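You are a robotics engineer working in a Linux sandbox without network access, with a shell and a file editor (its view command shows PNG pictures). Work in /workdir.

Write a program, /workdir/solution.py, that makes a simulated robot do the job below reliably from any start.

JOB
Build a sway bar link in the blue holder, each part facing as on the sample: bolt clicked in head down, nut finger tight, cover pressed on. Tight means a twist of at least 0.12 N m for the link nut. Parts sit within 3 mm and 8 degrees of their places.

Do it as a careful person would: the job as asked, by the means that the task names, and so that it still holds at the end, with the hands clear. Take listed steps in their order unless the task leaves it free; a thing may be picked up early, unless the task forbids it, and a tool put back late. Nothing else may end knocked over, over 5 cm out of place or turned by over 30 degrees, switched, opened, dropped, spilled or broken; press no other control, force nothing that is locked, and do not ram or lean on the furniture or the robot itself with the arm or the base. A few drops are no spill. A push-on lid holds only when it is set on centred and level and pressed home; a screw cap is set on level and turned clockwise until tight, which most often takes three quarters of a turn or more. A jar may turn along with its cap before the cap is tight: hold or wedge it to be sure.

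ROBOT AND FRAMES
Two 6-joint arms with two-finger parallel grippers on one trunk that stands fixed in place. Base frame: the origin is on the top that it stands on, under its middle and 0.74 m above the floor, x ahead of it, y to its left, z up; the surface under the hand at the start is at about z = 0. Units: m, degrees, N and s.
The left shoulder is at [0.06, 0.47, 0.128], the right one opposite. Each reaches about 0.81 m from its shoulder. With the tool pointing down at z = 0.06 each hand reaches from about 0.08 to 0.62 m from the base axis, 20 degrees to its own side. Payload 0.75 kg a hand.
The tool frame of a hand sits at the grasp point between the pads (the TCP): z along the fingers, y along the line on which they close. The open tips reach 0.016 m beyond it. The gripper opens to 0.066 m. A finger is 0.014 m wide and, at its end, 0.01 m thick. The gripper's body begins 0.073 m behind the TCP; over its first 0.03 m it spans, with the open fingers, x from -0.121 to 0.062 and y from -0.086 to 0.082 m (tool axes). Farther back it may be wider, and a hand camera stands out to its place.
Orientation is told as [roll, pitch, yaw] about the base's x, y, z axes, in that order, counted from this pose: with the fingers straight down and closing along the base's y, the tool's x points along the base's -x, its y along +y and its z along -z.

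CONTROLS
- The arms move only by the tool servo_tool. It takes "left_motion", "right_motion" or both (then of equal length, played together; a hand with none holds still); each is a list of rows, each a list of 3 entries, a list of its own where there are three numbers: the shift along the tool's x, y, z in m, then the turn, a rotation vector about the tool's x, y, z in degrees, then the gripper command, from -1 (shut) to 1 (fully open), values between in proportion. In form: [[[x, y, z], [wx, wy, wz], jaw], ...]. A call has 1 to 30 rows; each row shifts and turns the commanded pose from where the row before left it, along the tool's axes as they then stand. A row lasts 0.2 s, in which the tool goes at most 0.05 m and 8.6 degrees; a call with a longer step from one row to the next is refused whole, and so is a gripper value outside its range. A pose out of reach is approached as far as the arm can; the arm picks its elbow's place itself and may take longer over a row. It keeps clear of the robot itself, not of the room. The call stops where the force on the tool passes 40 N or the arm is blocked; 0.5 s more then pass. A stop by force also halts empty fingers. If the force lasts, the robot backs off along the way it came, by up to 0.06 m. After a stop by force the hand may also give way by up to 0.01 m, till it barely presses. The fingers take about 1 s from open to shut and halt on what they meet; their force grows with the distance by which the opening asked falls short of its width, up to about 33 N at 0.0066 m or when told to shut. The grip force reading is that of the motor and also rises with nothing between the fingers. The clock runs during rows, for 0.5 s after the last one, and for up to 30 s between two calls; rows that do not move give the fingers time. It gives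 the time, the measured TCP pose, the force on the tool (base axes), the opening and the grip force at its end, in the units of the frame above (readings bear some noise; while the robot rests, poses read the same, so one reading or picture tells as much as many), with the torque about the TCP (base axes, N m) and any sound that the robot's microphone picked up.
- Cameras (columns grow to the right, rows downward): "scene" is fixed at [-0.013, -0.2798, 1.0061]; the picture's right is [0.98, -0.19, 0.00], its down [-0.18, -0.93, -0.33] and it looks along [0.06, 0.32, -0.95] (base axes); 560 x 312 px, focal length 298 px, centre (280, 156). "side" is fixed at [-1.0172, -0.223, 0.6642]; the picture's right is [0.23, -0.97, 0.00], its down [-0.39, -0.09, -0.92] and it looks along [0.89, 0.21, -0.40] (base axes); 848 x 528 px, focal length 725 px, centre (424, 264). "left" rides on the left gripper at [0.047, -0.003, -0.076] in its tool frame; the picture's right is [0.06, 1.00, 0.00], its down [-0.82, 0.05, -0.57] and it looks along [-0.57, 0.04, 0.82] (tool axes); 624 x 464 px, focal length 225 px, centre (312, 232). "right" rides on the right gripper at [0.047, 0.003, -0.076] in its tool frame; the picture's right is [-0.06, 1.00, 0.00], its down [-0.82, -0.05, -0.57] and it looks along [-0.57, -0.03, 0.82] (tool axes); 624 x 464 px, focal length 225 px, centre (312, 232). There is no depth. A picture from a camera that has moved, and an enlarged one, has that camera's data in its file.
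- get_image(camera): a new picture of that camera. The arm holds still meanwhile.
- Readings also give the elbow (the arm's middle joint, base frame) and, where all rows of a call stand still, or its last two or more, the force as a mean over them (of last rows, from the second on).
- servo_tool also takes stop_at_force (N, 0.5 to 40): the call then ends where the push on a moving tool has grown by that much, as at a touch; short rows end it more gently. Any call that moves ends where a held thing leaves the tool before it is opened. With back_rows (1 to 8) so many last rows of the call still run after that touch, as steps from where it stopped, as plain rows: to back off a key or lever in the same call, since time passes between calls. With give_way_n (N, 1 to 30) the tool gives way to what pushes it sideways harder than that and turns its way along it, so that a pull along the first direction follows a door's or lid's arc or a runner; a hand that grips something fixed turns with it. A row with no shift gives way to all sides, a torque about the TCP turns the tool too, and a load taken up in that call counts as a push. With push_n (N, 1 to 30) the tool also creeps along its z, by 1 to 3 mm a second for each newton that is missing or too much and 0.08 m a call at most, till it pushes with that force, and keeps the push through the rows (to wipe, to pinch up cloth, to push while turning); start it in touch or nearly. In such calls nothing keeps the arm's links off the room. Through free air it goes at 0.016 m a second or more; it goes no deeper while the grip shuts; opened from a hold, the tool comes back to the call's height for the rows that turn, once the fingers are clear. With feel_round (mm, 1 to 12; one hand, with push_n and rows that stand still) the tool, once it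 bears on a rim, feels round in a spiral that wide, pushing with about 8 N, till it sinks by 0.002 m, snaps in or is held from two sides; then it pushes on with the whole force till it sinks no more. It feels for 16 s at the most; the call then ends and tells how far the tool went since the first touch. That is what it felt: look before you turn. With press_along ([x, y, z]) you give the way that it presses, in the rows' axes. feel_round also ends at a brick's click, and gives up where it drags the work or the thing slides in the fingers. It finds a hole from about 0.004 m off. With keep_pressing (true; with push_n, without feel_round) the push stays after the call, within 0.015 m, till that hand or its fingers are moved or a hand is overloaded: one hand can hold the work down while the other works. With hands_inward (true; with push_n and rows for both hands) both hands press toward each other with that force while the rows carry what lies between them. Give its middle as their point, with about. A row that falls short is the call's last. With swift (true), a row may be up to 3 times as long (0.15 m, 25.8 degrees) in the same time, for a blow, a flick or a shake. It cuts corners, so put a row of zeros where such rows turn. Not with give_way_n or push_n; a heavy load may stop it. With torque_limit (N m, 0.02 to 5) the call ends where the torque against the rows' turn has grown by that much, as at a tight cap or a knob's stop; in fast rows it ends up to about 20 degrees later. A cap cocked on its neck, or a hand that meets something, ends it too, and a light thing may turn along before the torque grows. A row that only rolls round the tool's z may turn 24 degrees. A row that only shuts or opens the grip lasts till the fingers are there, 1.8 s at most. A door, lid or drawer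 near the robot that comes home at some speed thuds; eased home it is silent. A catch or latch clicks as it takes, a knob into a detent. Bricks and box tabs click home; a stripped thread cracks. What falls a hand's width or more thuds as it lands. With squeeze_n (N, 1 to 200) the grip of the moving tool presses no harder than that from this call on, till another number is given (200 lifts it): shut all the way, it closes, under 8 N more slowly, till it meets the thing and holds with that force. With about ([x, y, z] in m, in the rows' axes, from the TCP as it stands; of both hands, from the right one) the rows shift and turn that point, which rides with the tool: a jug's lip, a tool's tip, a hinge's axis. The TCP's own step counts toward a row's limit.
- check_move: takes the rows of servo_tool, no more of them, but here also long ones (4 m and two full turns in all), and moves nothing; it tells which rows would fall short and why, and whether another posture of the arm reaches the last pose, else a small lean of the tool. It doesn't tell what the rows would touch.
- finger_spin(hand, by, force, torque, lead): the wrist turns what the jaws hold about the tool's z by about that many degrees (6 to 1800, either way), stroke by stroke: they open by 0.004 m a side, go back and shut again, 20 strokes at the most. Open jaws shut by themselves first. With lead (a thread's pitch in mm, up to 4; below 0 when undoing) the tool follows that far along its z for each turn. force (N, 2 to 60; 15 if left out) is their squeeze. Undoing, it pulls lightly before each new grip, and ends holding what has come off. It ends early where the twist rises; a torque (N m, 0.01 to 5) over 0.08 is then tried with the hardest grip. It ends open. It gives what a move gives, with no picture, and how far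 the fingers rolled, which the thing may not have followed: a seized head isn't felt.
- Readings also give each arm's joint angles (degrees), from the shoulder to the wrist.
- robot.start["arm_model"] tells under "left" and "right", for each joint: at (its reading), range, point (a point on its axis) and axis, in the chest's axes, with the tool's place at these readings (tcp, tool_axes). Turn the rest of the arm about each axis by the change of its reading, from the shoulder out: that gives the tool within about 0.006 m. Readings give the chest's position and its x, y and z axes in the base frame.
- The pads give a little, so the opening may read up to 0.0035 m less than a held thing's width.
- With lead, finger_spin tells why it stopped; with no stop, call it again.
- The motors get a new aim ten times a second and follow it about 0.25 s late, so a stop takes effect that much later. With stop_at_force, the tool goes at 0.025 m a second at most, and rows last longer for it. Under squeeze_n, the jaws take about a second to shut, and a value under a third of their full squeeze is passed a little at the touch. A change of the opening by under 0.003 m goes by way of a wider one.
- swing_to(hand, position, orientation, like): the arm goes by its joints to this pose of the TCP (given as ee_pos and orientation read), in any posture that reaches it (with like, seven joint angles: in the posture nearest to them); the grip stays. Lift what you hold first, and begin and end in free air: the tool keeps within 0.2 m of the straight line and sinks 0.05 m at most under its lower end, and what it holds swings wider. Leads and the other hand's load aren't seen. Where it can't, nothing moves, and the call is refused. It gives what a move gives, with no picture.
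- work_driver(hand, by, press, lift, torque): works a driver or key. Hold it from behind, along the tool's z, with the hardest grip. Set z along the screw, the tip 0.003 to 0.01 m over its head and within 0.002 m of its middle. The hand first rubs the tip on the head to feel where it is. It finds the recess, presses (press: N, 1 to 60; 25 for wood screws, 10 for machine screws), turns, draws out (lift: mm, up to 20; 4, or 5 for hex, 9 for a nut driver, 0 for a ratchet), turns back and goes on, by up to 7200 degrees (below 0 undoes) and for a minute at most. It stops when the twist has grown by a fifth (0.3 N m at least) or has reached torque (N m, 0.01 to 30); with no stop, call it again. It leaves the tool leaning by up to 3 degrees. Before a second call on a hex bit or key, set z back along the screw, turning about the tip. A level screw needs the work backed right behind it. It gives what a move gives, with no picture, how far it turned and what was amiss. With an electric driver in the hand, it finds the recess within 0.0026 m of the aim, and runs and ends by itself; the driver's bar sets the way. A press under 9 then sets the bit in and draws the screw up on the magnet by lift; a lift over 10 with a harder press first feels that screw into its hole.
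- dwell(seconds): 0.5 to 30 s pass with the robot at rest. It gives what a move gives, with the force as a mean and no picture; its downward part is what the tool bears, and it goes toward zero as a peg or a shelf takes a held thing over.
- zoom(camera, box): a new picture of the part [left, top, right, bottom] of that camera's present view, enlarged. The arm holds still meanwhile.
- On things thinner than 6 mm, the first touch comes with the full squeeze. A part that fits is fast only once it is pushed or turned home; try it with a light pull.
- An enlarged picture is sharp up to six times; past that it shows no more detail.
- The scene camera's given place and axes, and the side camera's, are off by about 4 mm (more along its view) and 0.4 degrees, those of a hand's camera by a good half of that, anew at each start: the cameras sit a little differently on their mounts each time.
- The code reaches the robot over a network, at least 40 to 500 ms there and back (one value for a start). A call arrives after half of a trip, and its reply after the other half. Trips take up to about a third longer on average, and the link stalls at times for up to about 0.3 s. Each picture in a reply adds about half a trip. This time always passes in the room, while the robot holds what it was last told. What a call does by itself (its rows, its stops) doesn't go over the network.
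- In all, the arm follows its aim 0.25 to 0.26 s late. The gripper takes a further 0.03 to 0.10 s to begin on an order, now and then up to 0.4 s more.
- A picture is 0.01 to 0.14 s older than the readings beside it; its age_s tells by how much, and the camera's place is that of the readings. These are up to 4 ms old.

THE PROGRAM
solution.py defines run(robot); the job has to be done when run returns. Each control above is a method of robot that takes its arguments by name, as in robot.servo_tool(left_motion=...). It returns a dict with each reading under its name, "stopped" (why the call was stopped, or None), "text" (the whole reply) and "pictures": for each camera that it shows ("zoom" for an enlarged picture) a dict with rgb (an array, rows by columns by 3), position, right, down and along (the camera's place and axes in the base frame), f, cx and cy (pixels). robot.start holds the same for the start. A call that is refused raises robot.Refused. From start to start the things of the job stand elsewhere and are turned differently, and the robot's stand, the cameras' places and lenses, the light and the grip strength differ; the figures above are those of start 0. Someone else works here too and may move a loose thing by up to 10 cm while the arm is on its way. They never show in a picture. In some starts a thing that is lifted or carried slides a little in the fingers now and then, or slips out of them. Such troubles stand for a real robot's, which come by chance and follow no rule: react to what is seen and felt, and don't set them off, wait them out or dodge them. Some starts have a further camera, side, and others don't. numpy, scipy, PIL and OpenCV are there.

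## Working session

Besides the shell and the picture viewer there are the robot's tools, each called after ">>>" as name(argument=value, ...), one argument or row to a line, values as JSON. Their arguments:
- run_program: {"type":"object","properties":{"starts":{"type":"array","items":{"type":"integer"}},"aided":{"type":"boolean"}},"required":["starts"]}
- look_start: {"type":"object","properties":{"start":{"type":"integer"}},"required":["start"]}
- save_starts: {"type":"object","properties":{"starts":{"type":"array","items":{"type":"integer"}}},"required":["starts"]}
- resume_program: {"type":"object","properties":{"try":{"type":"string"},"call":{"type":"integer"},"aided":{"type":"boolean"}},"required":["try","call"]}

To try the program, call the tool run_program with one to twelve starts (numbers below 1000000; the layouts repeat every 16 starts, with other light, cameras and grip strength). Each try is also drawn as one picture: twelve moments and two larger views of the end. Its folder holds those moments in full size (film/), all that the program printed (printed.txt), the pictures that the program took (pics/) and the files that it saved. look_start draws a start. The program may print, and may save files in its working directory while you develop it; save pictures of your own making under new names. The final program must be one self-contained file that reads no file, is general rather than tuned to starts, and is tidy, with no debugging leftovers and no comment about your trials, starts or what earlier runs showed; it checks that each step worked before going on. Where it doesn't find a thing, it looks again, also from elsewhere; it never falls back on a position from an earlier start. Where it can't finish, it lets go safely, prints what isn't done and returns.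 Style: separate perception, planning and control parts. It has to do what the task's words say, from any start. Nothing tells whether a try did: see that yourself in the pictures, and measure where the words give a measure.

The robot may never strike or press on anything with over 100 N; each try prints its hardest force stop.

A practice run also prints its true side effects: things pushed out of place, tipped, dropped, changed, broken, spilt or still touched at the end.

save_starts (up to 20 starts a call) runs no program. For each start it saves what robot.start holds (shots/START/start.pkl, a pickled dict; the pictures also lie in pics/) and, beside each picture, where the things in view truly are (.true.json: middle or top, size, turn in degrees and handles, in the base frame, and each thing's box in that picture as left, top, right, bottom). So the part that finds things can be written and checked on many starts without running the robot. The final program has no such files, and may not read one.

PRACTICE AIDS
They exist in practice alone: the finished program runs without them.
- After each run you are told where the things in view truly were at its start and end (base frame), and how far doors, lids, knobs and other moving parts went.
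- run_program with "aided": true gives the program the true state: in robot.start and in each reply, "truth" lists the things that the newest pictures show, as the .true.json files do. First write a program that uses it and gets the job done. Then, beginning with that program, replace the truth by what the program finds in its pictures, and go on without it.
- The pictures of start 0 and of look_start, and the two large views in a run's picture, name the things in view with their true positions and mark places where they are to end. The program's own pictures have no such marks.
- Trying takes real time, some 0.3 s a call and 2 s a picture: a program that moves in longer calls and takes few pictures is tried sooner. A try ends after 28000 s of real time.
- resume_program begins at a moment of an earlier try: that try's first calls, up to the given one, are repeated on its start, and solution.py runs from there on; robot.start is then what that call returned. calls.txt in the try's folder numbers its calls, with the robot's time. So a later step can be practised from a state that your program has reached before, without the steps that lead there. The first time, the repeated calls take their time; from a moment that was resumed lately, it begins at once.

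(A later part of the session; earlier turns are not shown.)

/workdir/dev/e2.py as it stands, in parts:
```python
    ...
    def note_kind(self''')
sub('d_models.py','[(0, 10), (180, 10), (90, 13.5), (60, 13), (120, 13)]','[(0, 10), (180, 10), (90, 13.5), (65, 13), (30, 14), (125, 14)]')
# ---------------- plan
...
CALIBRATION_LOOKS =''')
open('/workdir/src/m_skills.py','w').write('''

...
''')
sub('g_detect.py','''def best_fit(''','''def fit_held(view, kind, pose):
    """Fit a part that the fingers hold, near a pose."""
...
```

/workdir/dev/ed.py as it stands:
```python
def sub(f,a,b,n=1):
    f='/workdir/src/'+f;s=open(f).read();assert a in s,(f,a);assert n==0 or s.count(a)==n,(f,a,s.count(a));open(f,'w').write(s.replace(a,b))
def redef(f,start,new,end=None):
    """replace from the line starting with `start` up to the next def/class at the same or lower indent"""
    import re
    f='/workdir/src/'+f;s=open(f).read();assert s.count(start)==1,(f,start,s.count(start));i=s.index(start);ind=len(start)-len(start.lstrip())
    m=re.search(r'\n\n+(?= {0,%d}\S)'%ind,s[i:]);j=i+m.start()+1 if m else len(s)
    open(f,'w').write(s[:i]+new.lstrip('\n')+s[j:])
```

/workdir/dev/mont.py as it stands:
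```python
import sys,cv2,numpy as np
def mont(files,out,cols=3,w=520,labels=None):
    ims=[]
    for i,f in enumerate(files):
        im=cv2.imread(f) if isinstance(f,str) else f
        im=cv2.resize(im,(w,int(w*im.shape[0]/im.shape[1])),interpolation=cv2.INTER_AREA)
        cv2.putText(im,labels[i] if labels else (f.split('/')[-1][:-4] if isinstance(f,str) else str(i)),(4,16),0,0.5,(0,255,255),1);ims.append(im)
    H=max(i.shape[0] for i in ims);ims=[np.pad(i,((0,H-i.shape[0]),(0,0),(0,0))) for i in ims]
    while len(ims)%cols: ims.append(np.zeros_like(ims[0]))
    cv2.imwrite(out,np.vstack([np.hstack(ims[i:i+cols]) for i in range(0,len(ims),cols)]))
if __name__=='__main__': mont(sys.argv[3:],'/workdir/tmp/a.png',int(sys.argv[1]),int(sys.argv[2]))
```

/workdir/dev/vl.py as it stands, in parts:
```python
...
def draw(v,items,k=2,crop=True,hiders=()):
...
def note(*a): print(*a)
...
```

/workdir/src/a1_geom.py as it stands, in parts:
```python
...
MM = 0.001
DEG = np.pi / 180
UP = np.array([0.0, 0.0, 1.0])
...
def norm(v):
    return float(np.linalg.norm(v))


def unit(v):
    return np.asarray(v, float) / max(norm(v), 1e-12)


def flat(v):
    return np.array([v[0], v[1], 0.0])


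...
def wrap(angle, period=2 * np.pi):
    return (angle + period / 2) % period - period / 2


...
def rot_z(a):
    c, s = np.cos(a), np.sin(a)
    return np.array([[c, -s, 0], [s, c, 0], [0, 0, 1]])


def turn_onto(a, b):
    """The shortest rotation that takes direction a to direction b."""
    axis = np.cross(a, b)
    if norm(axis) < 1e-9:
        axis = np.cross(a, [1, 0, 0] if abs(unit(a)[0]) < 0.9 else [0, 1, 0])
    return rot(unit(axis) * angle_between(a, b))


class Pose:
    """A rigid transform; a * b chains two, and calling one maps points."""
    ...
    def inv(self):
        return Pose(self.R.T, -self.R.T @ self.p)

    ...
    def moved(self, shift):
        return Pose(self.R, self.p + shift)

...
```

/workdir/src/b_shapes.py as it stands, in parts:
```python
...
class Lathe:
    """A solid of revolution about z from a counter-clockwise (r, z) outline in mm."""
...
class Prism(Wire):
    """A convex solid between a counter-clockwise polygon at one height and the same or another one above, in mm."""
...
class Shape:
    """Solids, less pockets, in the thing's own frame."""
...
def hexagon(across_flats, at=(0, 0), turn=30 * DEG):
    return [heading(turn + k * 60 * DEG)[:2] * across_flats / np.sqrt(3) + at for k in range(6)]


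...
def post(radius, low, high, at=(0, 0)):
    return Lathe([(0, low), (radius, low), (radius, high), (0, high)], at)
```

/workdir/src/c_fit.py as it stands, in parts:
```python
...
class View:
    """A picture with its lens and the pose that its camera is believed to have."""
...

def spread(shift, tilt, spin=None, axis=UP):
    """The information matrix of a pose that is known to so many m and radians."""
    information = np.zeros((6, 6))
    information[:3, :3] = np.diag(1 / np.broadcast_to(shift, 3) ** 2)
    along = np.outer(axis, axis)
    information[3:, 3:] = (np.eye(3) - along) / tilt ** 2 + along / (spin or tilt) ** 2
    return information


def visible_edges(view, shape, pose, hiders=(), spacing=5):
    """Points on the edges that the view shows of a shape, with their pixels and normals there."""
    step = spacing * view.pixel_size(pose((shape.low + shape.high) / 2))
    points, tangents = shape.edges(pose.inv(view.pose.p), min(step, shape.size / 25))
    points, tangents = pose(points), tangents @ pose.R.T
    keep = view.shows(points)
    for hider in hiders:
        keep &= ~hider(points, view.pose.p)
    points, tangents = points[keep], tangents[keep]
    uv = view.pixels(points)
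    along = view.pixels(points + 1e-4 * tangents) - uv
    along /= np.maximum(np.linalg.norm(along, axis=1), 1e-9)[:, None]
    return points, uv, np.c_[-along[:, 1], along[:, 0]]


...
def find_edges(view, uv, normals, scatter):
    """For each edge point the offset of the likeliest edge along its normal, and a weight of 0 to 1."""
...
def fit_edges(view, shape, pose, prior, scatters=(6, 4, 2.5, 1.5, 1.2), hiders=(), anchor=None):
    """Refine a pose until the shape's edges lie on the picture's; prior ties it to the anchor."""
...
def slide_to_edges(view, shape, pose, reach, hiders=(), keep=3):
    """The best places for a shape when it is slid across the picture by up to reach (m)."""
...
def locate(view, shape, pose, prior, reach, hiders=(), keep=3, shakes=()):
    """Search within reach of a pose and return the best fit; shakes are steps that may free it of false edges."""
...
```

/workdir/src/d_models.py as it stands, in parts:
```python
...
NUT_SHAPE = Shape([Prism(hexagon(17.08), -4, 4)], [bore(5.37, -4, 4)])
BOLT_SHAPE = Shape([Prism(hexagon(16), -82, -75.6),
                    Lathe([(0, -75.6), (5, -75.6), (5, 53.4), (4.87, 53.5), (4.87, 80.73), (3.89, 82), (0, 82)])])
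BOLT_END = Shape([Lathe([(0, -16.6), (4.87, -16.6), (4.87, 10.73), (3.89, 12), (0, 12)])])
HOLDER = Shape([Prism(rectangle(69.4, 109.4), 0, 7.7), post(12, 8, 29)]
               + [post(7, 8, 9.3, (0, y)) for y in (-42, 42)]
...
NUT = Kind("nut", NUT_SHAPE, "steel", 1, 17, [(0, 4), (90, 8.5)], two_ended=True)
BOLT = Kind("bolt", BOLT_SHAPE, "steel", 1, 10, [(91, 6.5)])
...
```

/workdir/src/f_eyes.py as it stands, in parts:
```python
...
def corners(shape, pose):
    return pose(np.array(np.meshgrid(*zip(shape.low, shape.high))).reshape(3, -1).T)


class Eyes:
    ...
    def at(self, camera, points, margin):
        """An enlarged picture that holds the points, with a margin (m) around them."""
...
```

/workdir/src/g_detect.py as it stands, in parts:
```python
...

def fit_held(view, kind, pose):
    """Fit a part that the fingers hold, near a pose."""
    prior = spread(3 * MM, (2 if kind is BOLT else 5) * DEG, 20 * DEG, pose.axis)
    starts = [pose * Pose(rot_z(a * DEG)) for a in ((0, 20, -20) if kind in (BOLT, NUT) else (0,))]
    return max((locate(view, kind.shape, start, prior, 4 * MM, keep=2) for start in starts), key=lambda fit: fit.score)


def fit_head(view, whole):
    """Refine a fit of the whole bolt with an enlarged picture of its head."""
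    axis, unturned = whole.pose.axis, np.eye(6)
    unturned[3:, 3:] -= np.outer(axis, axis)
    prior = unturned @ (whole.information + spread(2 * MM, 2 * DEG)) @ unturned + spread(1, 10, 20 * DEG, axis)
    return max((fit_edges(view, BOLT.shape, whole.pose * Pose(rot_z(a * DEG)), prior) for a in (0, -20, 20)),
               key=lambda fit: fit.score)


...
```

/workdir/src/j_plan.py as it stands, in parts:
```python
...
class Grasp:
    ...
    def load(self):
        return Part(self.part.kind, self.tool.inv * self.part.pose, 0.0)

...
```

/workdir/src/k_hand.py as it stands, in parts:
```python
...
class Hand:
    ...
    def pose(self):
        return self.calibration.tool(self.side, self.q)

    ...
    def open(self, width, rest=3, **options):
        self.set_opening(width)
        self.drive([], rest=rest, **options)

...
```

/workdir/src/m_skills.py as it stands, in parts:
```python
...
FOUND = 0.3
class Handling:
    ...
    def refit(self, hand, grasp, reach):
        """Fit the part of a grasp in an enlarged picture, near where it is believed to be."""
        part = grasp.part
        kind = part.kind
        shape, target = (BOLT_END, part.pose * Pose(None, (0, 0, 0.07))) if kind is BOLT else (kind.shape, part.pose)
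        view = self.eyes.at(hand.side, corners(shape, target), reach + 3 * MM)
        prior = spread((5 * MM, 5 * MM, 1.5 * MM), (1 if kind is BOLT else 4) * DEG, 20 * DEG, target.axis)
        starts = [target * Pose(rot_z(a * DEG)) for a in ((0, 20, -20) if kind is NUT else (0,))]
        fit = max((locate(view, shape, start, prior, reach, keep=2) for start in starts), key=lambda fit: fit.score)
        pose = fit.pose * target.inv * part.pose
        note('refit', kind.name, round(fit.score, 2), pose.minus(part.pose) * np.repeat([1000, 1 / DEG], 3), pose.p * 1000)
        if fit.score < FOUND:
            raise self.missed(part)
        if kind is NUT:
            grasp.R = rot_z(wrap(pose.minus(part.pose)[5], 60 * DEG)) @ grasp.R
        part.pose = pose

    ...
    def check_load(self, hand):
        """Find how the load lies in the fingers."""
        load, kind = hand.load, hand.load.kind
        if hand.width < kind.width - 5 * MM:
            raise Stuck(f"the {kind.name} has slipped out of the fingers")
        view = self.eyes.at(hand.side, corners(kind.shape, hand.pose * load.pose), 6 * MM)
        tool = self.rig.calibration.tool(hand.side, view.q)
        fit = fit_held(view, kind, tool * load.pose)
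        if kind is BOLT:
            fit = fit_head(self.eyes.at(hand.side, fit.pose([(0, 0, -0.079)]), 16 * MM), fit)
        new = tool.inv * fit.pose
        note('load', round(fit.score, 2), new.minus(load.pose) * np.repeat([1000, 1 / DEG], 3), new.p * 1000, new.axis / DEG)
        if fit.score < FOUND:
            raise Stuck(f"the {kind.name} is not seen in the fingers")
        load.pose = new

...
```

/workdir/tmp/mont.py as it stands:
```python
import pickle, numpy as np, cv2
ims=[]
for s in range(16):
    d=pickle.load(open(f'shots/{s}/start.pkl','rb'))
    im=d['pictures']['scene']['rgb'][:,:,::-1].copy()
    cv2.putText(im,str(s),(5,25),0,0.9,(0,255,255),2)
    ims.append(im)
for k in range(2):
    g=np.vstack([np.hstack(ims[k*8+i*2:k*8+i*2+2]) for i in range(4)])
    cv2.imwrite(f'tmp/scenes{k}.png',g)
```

View /workdir/tmp/a.png

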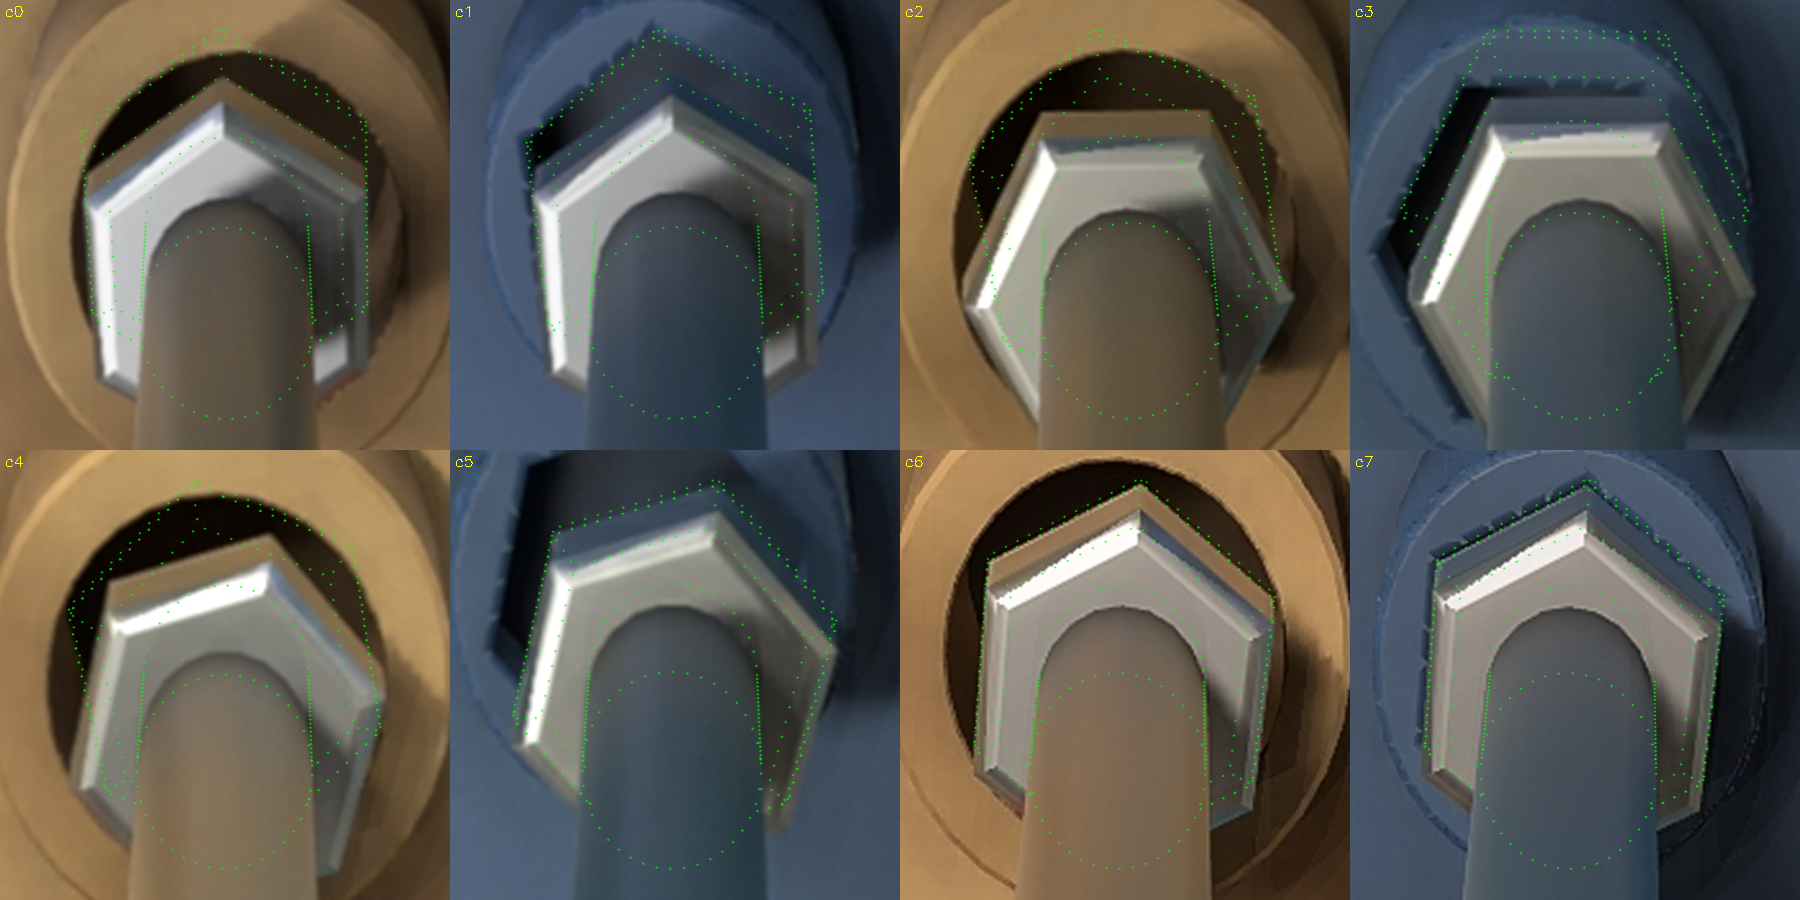

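```bash
cd /workdir/dev; cat > g33.py <<'EOF'
from vl import *
def pinned(point,origin,sig):
    J=np.c_[np.eye(3),-np.cross(np.eye(3),point-origin)]
    return J.T@J/sig**2
def make(x):
    af,c,top,R,low,cz=x
    sh=Shape([Prism(hexagon(af),low,top-cz),Prism(hexagon(af),top-cz,top,hexagon(af-2*c)),Lathe([(0,top),(R,top),(R,-55),(0,-20)],crease=24*DEG)])
    return sh
obs=[[View(c),Pose(R,p),e] for c,R,p,e in pickle.load(open('/workdir/tmp/heads.pkl','rb'))]
ims=[]
def swing(p,e,q):
    h=np.array([0,0,-.079]);R=turn_onto(p(h)-e,q(h)-e);return Pose(R@p.R,e+R@(p.p-e))
def ev(x,show=0,glob=0):
    sh=make(x);S=[]
    for o in obs:
        w,p,e=o
        prior=pinned(e,p.p,0.1*MM)+spread(10*MM,3*DEG,20*DEG,p.axis)
        starts=[p]
        if glob: starts=[swing(q,e,r) for q in (p*Pose(rot_z(a*DEG)) for a in range(-30,30,6)) for r in slide_to_edges(w,sh,q,4*MM,keep=2)]
        f=max((fit_edges(w,sh,s,prior,(2,1.5,1.2)) for s in starts),key=lambda f:f.score)
        o[1]=f.pose;S.append(f.score)
        if show: im=draw(w,[(sh,f.pose)],k=4);cv2.imwrite(f'/workdir/tmp/c{len(ims)}.png',im);ims.append(f'/workdir/tmp/c{len(ims)}.png')
    return np.array(S)
x=np.array([16,.9,-75.6,4.8,-82,.9]);print(ev(x,0,1))
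for it in range(2):
  for k,st in ((3,.05),(0,.1),(1,.1),(4,.5),(5,.3),(2,.5)):
    r=[(ev(x+np.eye(6)[k]*st*j).mean(),j) for j in (-2,-1,0,1,2)];x=x+np.eye(6)[k]*st*max(r)[1];print(k,np.array([a for a,_ in r])*100,x)
print(ev(x,1,1));os.system('python3 mont.py 4 400 '+' '.join(ims))
EOF
OPENBLAS_NUM_THREADS=1 python3 g33.py
```

```text
[0.36 0.38 0.32 0.26 0.34 0.31 0.46 0.39]
3 [36.66 39.58 36.47 35.31 34.12] [ 16.     0.9  -75.6    4.75 -82.     0.9 ]
0 [37.05 37.75 39.94 41.5  42.08] [ 16.2    0.9  -75.6    4.75 -82.     0.9 ]
1 [42.67 42.51 42.2  41.91 41.68] [ 16.2    0.7  -75.6    4.75 -82.     0.9 ]
4 [41.4  42.17 42.87 42.88 42.32] [ 16.2    0.7  -75.6    4.75 -81.5    0.9 ]
5 [42.55 42.93 42.94 42.01 41.39] [ 16.2    0.7  -75.6    4.75 -81.5    0.9 ]
2 [40.94 42.35 42.87 42.59 41.24] [ 16.2    0.7  -75.6    4.75 -81.5    0.9 ]
3 [38.32 39.95 43.08 39.56 38.33] [ 16.2    0.7  -75.6    4.75 -81.5    0.9 ]
0 [40.45 42.22 43.1  42.58 40.7 ] [ 16.2    0.7  -75.6    4.75 -81.5    0.9 ]
1 [43.04 43.26 43.23 43.02 42.58] [ 16.2    0.6  -75.6    4.75 -81.5    0.9 ]
4 [42.76 43.45 43.36 42.84 42.34] [ 16.2    0.6  -75.6    4.75 -82.     0.9 ]
5 [42.66 43.2  43.54 42.86 42.17] [ 16.2    0.6  -75.6    4.75 -82.     0.9 ]
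2 [42.46 43.25 43.55 42.35 40.81] [ 16.2    0.6  -75.6    4.75 -82.     0.9 ]
[0.39 0.46 0.47 0.48 0.37 0.48 0.59 0.49]
```

View /workdir/tmp/a.png

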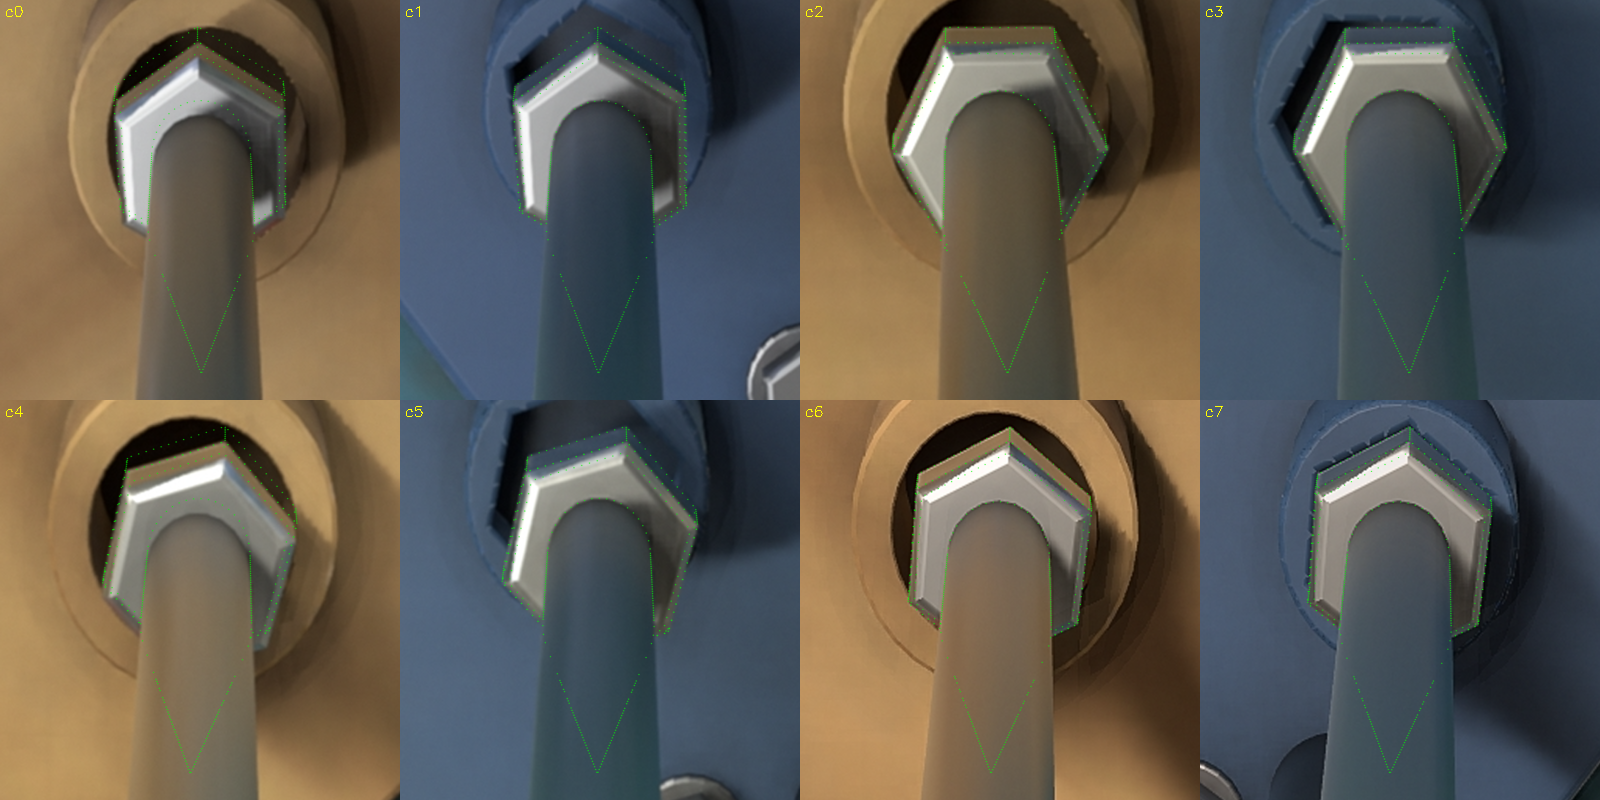

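```bash
cd /workdir/dev; cat > e3.py <<'EOF'
from ed import *
sub('c_fit.py','''    along /= np.maximum(np.linalg.norm(along, axis=1), 1e-9)[:, None]
    return points, uv, np.c_[-along[:, 1], along[:, 0]]''','''    length = np.maximum(np.linalg.norm(along, axis=1), 1e-9)
    keep = np.diff(np.cumsum(np.minimum(1.3 * length / length.max(initial=1e-9), 1)).astype(int), prepend=0) > 0
    return points[keep], uv[keep], (np.c_[-along[:, 1], along[:, 0]] / length[:, None])[keep]''')
sub('c_fit.py','''def visible_edges(''','''def pinned(point, pose, shift):
    """The information matrix of a pose of which one point is known to so many m."""
    slope = np.c_[np.eye(3), -np.cross(np.eye(3), point - pose.p)]
    return slope.T @ slope / shift ** 2


def visible_edges(''')
sub('d_models.py','''BOLT_SHAPE = Shape([Prism(hexagon(16), -82, -75.6),
                    Lathe([(0, -75.6), (5, -75.6), (5, 53.4), (4.87, 53.5), (4.87, 80.73), (3.89, 82), (0, 82)])])
''','''BOLT_SHAPE = Shape([Prism(hexagon(16.2), -82, -76.5), Prism(hexagon(16.2), -76.5, -75.6, hexagon(14.6)),
                    Lathe([(0, -75.6), (4.75, -75.6), (4.75, 53.4), (4.87, 53.5), (4.87, 80.73), (3.89, 82), (0, 82)])])
''')
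sub('d_models.py','''HOLDER = Shape(''','''BOLT_TIP = Pose(None, (0, 0, 0.07))
HOLDER = Shape(''')
redef('g_detect.py','def fit_held(','''
def fit_held(view, kind, pose):
    """Fit a part that the fingers hold, near a pose."""
    prior = spread(3 * MM, 5 * DEG, 20 * DEG, pose.axis)
    starts = [pose * Pose(rot_z(a * DEG)) for a in ((0, 20, -20) if kind is NUT else (0,))]
    return max((locate(view, kind.shape, start, prior, 4 * MM, keep=2) for start in starts), key=lambda fit: fit.score)
''')
redef('g_detect.py','def fit_head(','''
def fit_head(view, pose, reach):
    """Fit the bolt to an enlarged picture of its head, with its other end staying where the pose has it."""
    pivot, head = pose(BOLT_TIP.p), -0.079 * UP
    prior = pinned(pivot, pose, 0.1 * MM) + spread(0.01, 3 * DEG, 20 * DEG, pose.axis)
    fits = []
    for turned in (pose * Pose(rot_z(a * DEG)) for a in range(-30, 30, 6)):
        for slid in slide_to_edges(view, BOLT.shape, turned, reach, keep=2):
            R = turn_onto(turned(head) - pivot, slid(head) - pivot)
            start = Pose(R @ turned.R, pivot + R @ (turned.p - pivot))
            fits.append(fit_edges(view, BOLT.shape, start, prior, (2, 1.5, 1.2)))
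    fit_head.all = fits  #D
    return max(fits, key=lambda fit: fit.score)
''')
EOF
python3 e3.py; cat > g34.py <<'EOF'
from vl import *
obs=[[View(c),Pose(R,p),e] for c,R,p,e in pickle.load(open('/workdir/tmp/heads.pkl','rb'))]
ims=[]
for w,p,e in obs:
    t=time.time();f=fit_head(w,p,4*MM);h=-.079*UP
    alt=[g for g in fit_head.all if norm(g.pose(h)-f.pose(h))>0.6*MM]
    sp=[g for g in fit_head.all if abs(wrap(g.pose.yaw-f.pose.yaw,60*DEG))>3*DEG]
    print(round(f.score,2),f.count,'other place',round(max(g.score for g in alt),2),'other spin',round(max(g.score for g in sp),2),'spin',round(wrap(f.pose.yaw-p.yaw,60*DEG)/DEG,1),round(time.time()-t,1))
    im=draw(w,[(Shape(BOLT.shape.solids[:2]),f.pose)],k=4);cv2.imwrite(f'/workdir/tmp/c{len(ims)}.png',im);ims.append(f'/workdir/tmp/c{len(ims)}.png')
os.system('python3 mont.py 4 300 '+' '.join(ims))
EOF
OPENBLAS_NUM_THREADS=1 python3 g34.py
```

```text
0.53 484 other place 0.32 other spin 0.33 spin -4.3 2.9
0.41 474 other place 0.36 other spin 0.36 spin -4.5 2.9
0.45 473 other place 0.26 other spin 0.4 spin 2.8 2.8
0.41 476 other place 0.3 other spin 0.39 spin 1.9 1.9
0.45 481 other place 0.29 other spin 0.35 spin -1.5 1.9
0.39 482 other place 0.33 other spin 0.33 spin -1.3 1.8
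0.59 480 other place 0.34 other spin 0.43 spin 0.1 2.5
0.48 475 other place 0.29 other spin 0.44 spin 0.3 2.0
```

View /workdir/tmp/a.png

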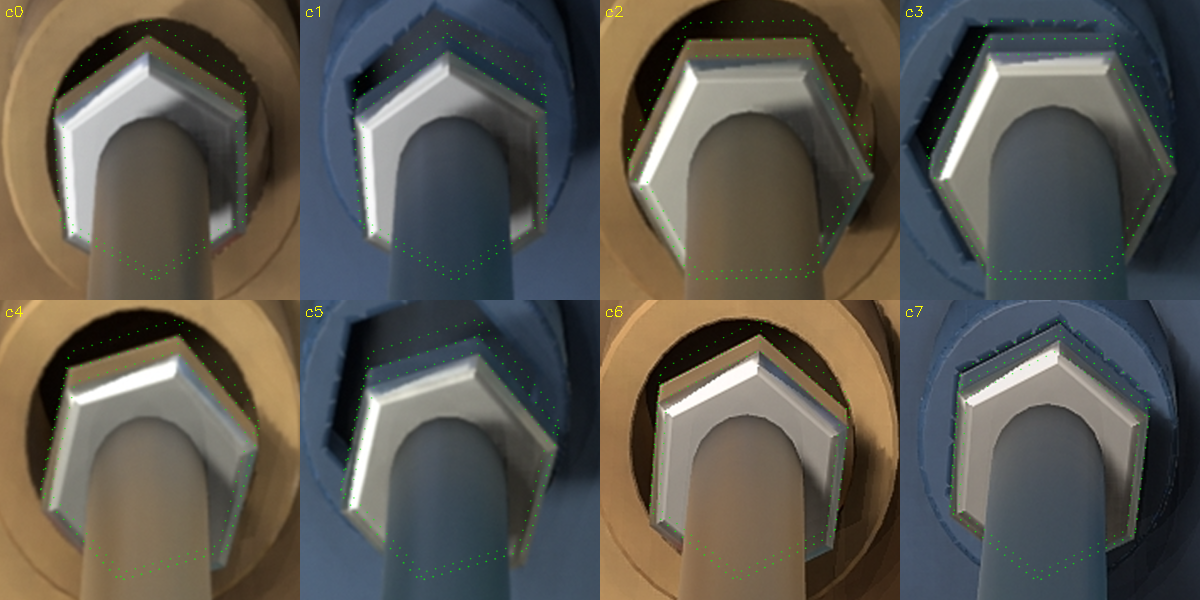

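```bash
cd /workdir/dev; cat > e3.py <<'EOF'
from ed import *
sub('d_models.py','''BOLT_TIP = Pose(''','''BOLT_HEAD = Shape(BOLT_SHAPE.solids[:2] + [post(4.75, -75.6, -45)])
BOLT_TIP = Pose(''')
redef('g_detect.py','def fit_head(','''
def fit_head(view, pose, reach):
    """Fit the bolt to an enlarged picture of its head, with its other end staying where the pose has it."""
    pivot, head = pose(BOLT_TIP.p), -0.079 * UP
    prior = pinned(pivot, pose, 0.1 * MM) + spread(0.01, 3 * DEG, 20 * DEG, pose.axis)
    shank, fits = [lambda points, eye: pose.inv(points)[:, 2] > -0.062], []
    for turned in (pose * Pose(rot_z(a * DEG)) for a in range(-30, 30, 6)):
        for slid in slide_to_edges(view, BOLT_HEAD, turned, reach, shank):
            R = turn_onto(turned(head) - pivot, slid(head) - pivot)
            start = Pose(R @ turned.R, pivot + R @ (turned.p - pivot))
            fits.append(fit_edges(view, BOLT_HEAD, start, prior, (2, 1.5, 1.2), shank))
    fit_head.all = fits  #D
    return max(fits, key=lambda fit: fit.score)
''')
EOF
python3 e3.py; sed -i 's/Shape(BOLT.shape.solids\[:2\])/BOLT_HEAD/' g34.py; OPENBLAS_NUM_THREADS=1 python3 g34.py
```

```text
0.49 254 other place 0.25 other spin 0.28 spin -4.5 2.2
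0.38 256 other place 0.26 other spin 0.29 spin -4.7 2.0
0.4 258 other place 0.23 other spin 0.3 spin 2.6 2.1
0.52 258 other place 0.43 other spin 0.31 spin 2.2 2.0
0.32 257 other place 0.24 other spin 0.29 spin 0.4 1.9
0.53 262 other place 0.3 other spin 0.3 spin -1.5 1.7
0.67 253 other place 0.27 other spin 0.35 spin 0.3 1.9
0.54 262 other place 0.26 other spin 0.36 spin 0.2 1.9
```

View /workdir/tmp/a.png

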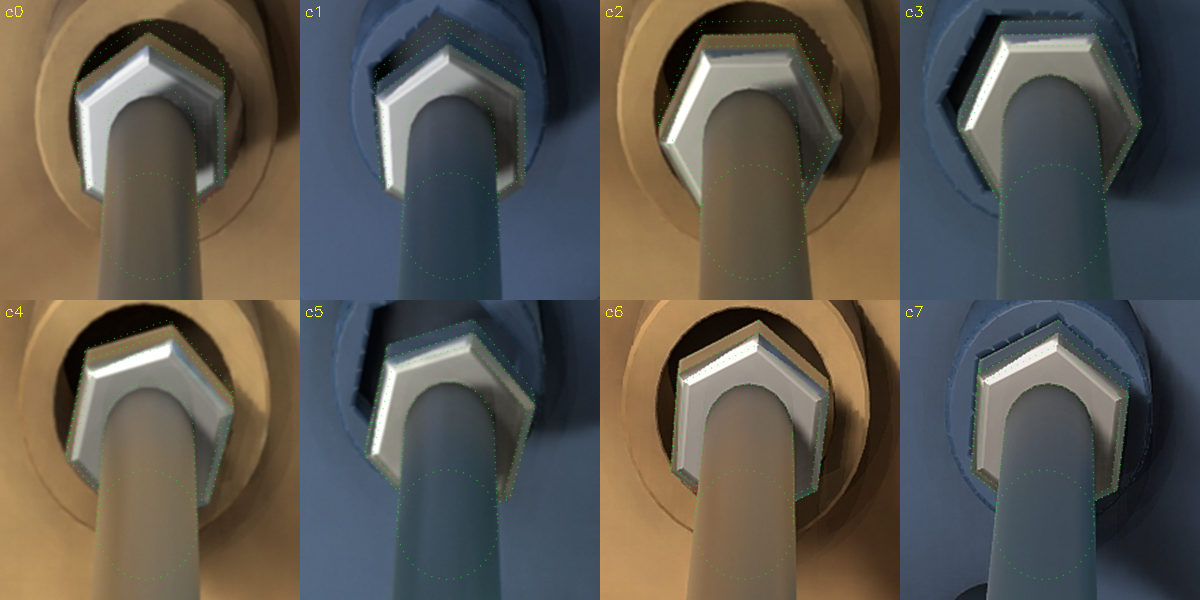

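```bash
cd /workdir/dev; sed -i 's/fit_head(w,p,4\*MM)/fit_head(w,p,8*MM)/; s/round(time.time()-t,1))/round(time.time()-t,1),(f.pose(h)-p(h))*1000)/' g34.py; OPENBLAS_NUM_THREADS=1 python3 g34.py
```

```text
0.49 254 other place 0.25 other spin 0.28 spin -4.5 3.3 [ 0.96  1.73 -0.07]
0.38 256 other place 0.26 other spin 0.29 spin -4.7 2.4 [ 1.33  1.51 -0.02]
0.38 259 other place 0.23 other spin 0.32 spin 2.0 2.9 [ 0.75  2.83 -0.03]
0.52 258 other place 0.43 other spin 0.31 spin 2.2 2.4 [0.2  3.42 0.03]
0.32 257 other place 0.24 other spin 0.29 spin 0.4 2.4 [ 1.97 -2.   -0.03]
0.53 262 other place 0.3 other spin 0.3 spin -1.5 3.3 [-0.82 -2.89  0.04]
0.67 253 other place 0.33 other spin 0.35 spin 0.3 2.5 [ 1.47 -0.71 -0.  ]
0.54 262 other place 0.26 other spin 0.36 spin 0.2 3.0 [ 0.85 -1.26 -0.01]
```

```bash
cd /workdir/dev; cat > g35.py <<'EOF'
from vl import *
obs=[[View(c),Pose(R,p),e] for c,R,p,e in pickle.load(open('/workdir/tmp/heads.pkl','rb'))]
ims=[]
for w,p,e in obs[:3]+obs[4:5]:
    f=fit_head(w,p,4*MM);h=-.079*UP;po=f.pose;d=unit(flat(w.pose.p-po(h)))
    shank=[lambda points, eye: po.inv(points)[:, 2] > -0.062];S=[]
    for s in np.arange(-2.4,0.7,0.15):
        q=po.moved(d*s*MM);P,uv,nr=visible_edges(w,BOLT_HEAD,q,shank);fo,wo=find_edges(w,uv,nr,1.2);S.append(np.mean(wo*np.exp(-0.5*fo**2)))
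    print(np.array(S)*100)
    im=draw(w,[(BOLT_HEAD,po)],k=6,hiders=shank);cv2.imwrite(f'/workdir/tmp/c{len(ims)}.png',im);ims.append(f'/workdir/tmp/c{len(ims)}.png')
os.system('python3 mont.py 2 700 '+' '.join(ims))
EOF
OPENBLAS_NUM_THREADS=1 python3 g35.py
```

```text
[30.38 31.32 32.84 34.74 36.61 37.2  36.12 45.82 55.51 45.92 32.98 31.64 31.56 28.66 29.69 41.65 47.82 35.98 25.21 22.66 23.29]
[26.77 27.61 29.47 30.11 31.9  33.25 32.62 36.34 45.81 46.51 34.   25.84 25.18 24.06 22.4  30.82 37.88 30.46 21.42 19.23 19.1 ]
[31.99 28.41 28.73 31.88 33.42 32.43 32.01 39.44 49.87 46.32 34.4  27.55 25.07 26.43 31.51 37.   39.98 31.16 19.77 14.35 13.85]
[21.42 24.01 25.54 22.32 19.11 16.9  16.9  20.07 24.41 30.51 32.19 32.42 37.27 42.36 40.19 34.6  32.18 31.91 30.05 30.47 33.33]
```

View /workdir/tmp/a.png

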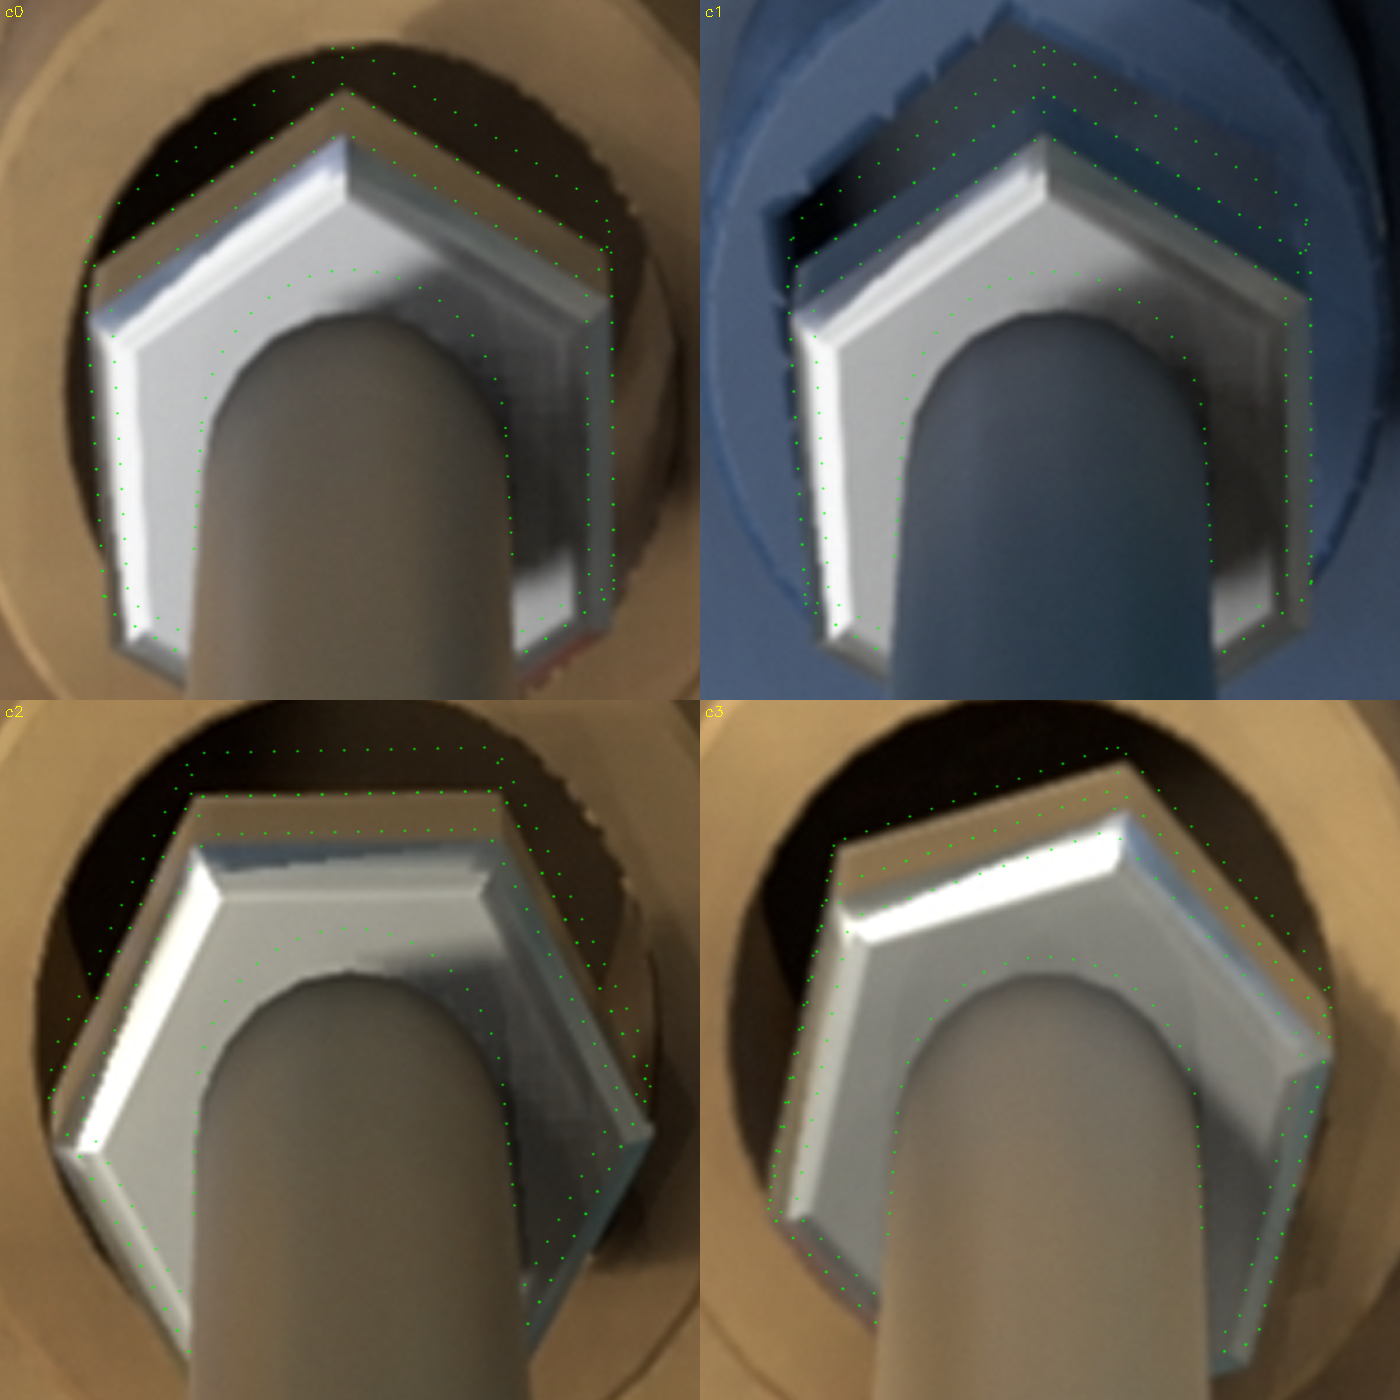

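```bash
cd /workdir/dev; cat > e3.py <<'EOF'
from ed import *
sub('d_models.py','hexagon(14.6)','hexagon(13.8)')
redef('g_detect.py','def fit_head(','''
def fit_head(view, pose, reach):
    """Fit the bolt to an enlarged picture of its head, with its other end staying where the pose has it."""
    pivot, head = pose(BOLT_TIP.p), -0.079 * UP
    prior = pinned(pivot, pose, 0.1 * MM) + spread(0.01, 3 * DEG, 20 * DEG, pose.axis)
    shank = [lambda points, eye: pose.inv(points)[:, 2] > -0.062]

    def swung(start, place):
        R = turn_onto(start(head) - pivot, place - pivot)
        return fit_edges(view, BOLT_HEAD, Pose(R @ start.R, pivot + R @ (start.p - pivot)), prior, (2, 1.5, 1.2), shank)

    turned = [pose * Pose(rot_z(a * DEG)) for a in range(-30, 30, 8)]
    rough = best_of(swung(start, slid(head)) for start in turned
                    for slid in slide_to_edges(view, BOLT_HEAD, start, reach, shank, keep=2)).pose
    across = unit(np.cross(view.pose.R[:, 0], pose.axis))
    fit_head.all = [swung(rough, rough(head) + shift * MM * across) for shift in np.arange(-2.8, 3, 0.4)]  #D
    return best_of(swung(rough, rough(head) + shift * MM * across) for shift in np.arange(-2.8, 3, 0.4))
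''')
sub('c_fit.py','''def spread(''','''def best_of(fits):
    return max(fits, key=lambda fit: fit.score)


def spread(''')
sub('g_detect.py','return max((locate(view, kind.shape, start, prior, 4 * MM, keep=2) for start in starts), key=lambda fit: fit.score)','return best_of(locate(view, kind.shape, start, prior, 4 * MM, keep=2) for start in starts)')
sub('g_detect.py','    return max(fits, key=lambda fit: fit.score)','    return best_of(fits)')
sub('m_skills.py','fit = max((locate(view, shape, start, prior, reach, keep=2) for start in starts), key=lambda fit: fit.score)','fit = best_of(locate(view, shape, start, prior, reach, keep=2) for start in starts)')
sub('m_skills.py','part.pose * Pose(None, (0, 0, 0.07))','part.pose * BOLT_TIP')
sub('m_skills.py','''        view = self.eyes.at(hand.side, corners(kind.shape, hand.pose * load.pose), 6 * MM)
        tool = self.rig.calibration.tool(hand.side, view.q)
        fit = fit_held(view, kind, tool * load.pose)
        if kind is BOLT:
            fit = fit_head(self.eyes.at(hand.side, fit.pose([(0, 0, -0.079)]), 16 * MM), fit)
        new = tool.inv * fit.pose
''','''        shape, end = (BOLT_END, BOLT_TIP) if kind is BOLT else (kind.shape, Pose())
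        view = self.eyes.at(hand.side, corners(shape, hand.pose * load.pose * end), 6 * MM)
        tool = self.rig.calibration.tool(hand.side, view.q)
        fit = fit_held(view, shape, tool * load.pose * end)
        if kind is BOLT and fit.score > FOUND:
            note('   end', round(fit.score, 2), tool.inv(fit.pose.p) * 1000)
            pose = Pose((tool * load.pose).R, fit.pose.p) * end.inv
            view = self.eyes.at(hand.side, pose([(0, 0, -0.079)]), 20 * MM)
            load.pose, tool = tool.inv * pose, self.rig.calibration.tool(hand.side, view.q)
            fit = fit_head(view, tool * load.pose, 8 * MM)
        new = tool.inv * fit.pose
''')
redef('g_detect.py','def fit_held(','''
def fit_held(view, shape, pose):
    """Fit a part that the fingers hold, near a pose."""
    prior = spread(3 * MM, (1 if shape is BOLT_END else 5) * DEG, 20 * DEG, pose.axis)
    starts = [pose * Pose(rot_z(a * DEG)) for a in ((0, 20, -20) if shape is NUT.shape else (0,))]
    return best_of(locate(view, shape, start, prior, 4 * MM, keep=2) for start in starts)
''')
EOF
python3 e3.py; sed -i 's/^    sp=.*/    sp=fit_head.all/' g34.py;  OPENBLAS_NUM_THREADS=1 python3 g34.py; sed -n '/\[62\]/,/\[77\]/p' ../runs/022_start35/notes.txt | grep nudge | cut -c1-200
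```

```text
0.58 253 other place 0.46 other spin 0.58 spin -4.7 3.4 [ 1.44  2.86 -0.11]
0.49 253 other place 0.32 other spin 0.49 spin -4.6 3.4 [ 1.99  2.47 -0.05]
0.54 256 other place 0.41 other spin 0.54 spin 1.7 4.6 [ 0.91  3.88 -0.03]
0.57 256 other place 0.36 other spin 0.57 spin 2.1 3.5 [0.2  3.45 0.06]
0.38 263 other place 0.34 other spin 0.38 spin 1.2 3.6 [ 2.84 -2.36 -0.04]
0.54 262 other place 0.34 other spin 0.54 spin -1.6 3.4 [-0.82 -2.9   0.04]
0.69 263 other place 0.55 other spin 0.69 spin 0.2 3.1 [ 1.47 -0.72  0.  ]
0.58 261 other place 0.47 other spin 0.58 spin 0.3 3.5 [ 0.86 -1.3  -0.04]
[63]    nudge [-1.11  3.1  -2.46] [ 0.    0.35  0.    0.26 -0.54 -1.68] [ 0.11  0.64 -0.53  0.21 -0.48 -1.45] [-0.09 -0.07 -0.29  0.08  0.16 -0.16]
[64]    nudge [-0.47 -2.68 -0.68] [-0.29 -1.76  2.82  0.44 -1.96 -0.  ] [-0.35 -1.58  2.7   0.66 -1.82 -0.25] [-0.07 -0.16 -0.25 -0.01  0.11 -0.12]
[65]    nudge [1.1  0.27 0.86] [ 0.   -0.    0.   -0.16 -0.04 -0.  ] [ 0.03  0.02  0.1  -0.07 -0.34  0.01] [-0.07 -0.16 -0.25 -0.05  0.22 -0.12]
[66]    nudge [ 0.62 -1.11  1.43] [ 0.   -0.2   0.   -0.13  0.21 -0.  ] [-0.04 -0.07  0.03 -0.06  0.54 -0.08] [-0.07 -0.21 -0.25 -0.07  0.09 -0.12]
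[67]    nudge [0.51 2.45 1.48] [ 0.   -0.15  0.   -0.   -0.36 -0.  ] [ 0.   -0.08  0.08 -0.15 -0.11 -0.17] [-0.07 -0.24 -0.25 -0.07 -0.   -0.11]
[68]    nudge [-0.54  2.29  1.26] [ 0.   -0.    0.    0.15 -0.31 -0.  ] [ 0.01  0.04 -0.08  0.09 -0.45 -0.04] [-0.07 -0.24 -0.25 -0.05  0.05 -0.11]
[69]    nudge [-0.52 -1.06  0.7 ] [ 0.   -0.    0.    0.05  0.21 -0.  ] [-0.02  0.   -0.02  0.1   0.04 -0.04] [-0.07 -0.24 -0.25 -0.07  0.12 -0.11]
[70]    nudge [-0.03 -1.05  0.62] [ 0.   -0.    0.   -0.    0.19 -0.  ] [ 0.06 -0.04  0.06 -0.13  0.28 -0.09] [-0.07 -0.24 -0.25 -0.07  0.08 -0.11]
[71]    nudge [-0.01  1.03  0.84] [ 0.   -0.    0.    0.03 -0.14  0.  ] [-0.03  0.01 -0.08  0.02  0.08 -0.13] [-0.07 -0.24 -0.25 -0.07 -0.   -0.11]
[72]    nudge [-0.2   1.05  0.54] [ 0.   -0.    0.    0.06 -0.14  0.  ] [ 0.    0.02 -0.06 -0.    0.05  0.01] [-0.07 -0.24 -0.25 -0.04 -0.08 -0.11]
[73]    nudge [-0.2   0.95  0.34] [ 0.   -0.    0.    0.06 -0.13  0.  ] [-0.02 -0.05 -0.02  0.08 -0.43  0.04] [-0.07 -0.24 -0.25 -0.05  0.04 -0.11]
[74]    nudge [-0.39 -2.01 -0.51] [0.   0.   0.   0.   0.32 0.  ] [ 0.   -0.03  0.03 -0.12  0.08  0.03] [-0.07 -0.24 -0.25 -0.05  0.13 -0.11]
[75]    nudge [-0.99 -1.22 -0.52] [0.   0.   0.   0.12 0.21 0.  ] [ 0.03  0.02 -0.    0.01 -0.   -0.07] [-0.07 -0.24 -0.25 -0.01  0.22 -0.11]
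[76]    nudge [-0.67 -1.32 -0.41] [0.   0.   0.   0.07 0.22 0.  ] [-0.02 -0.1   0.15  0.03  0.58 -0.18] [-0.07 -0.24 -0.25  0.01  0.07 -0.1 ]
```

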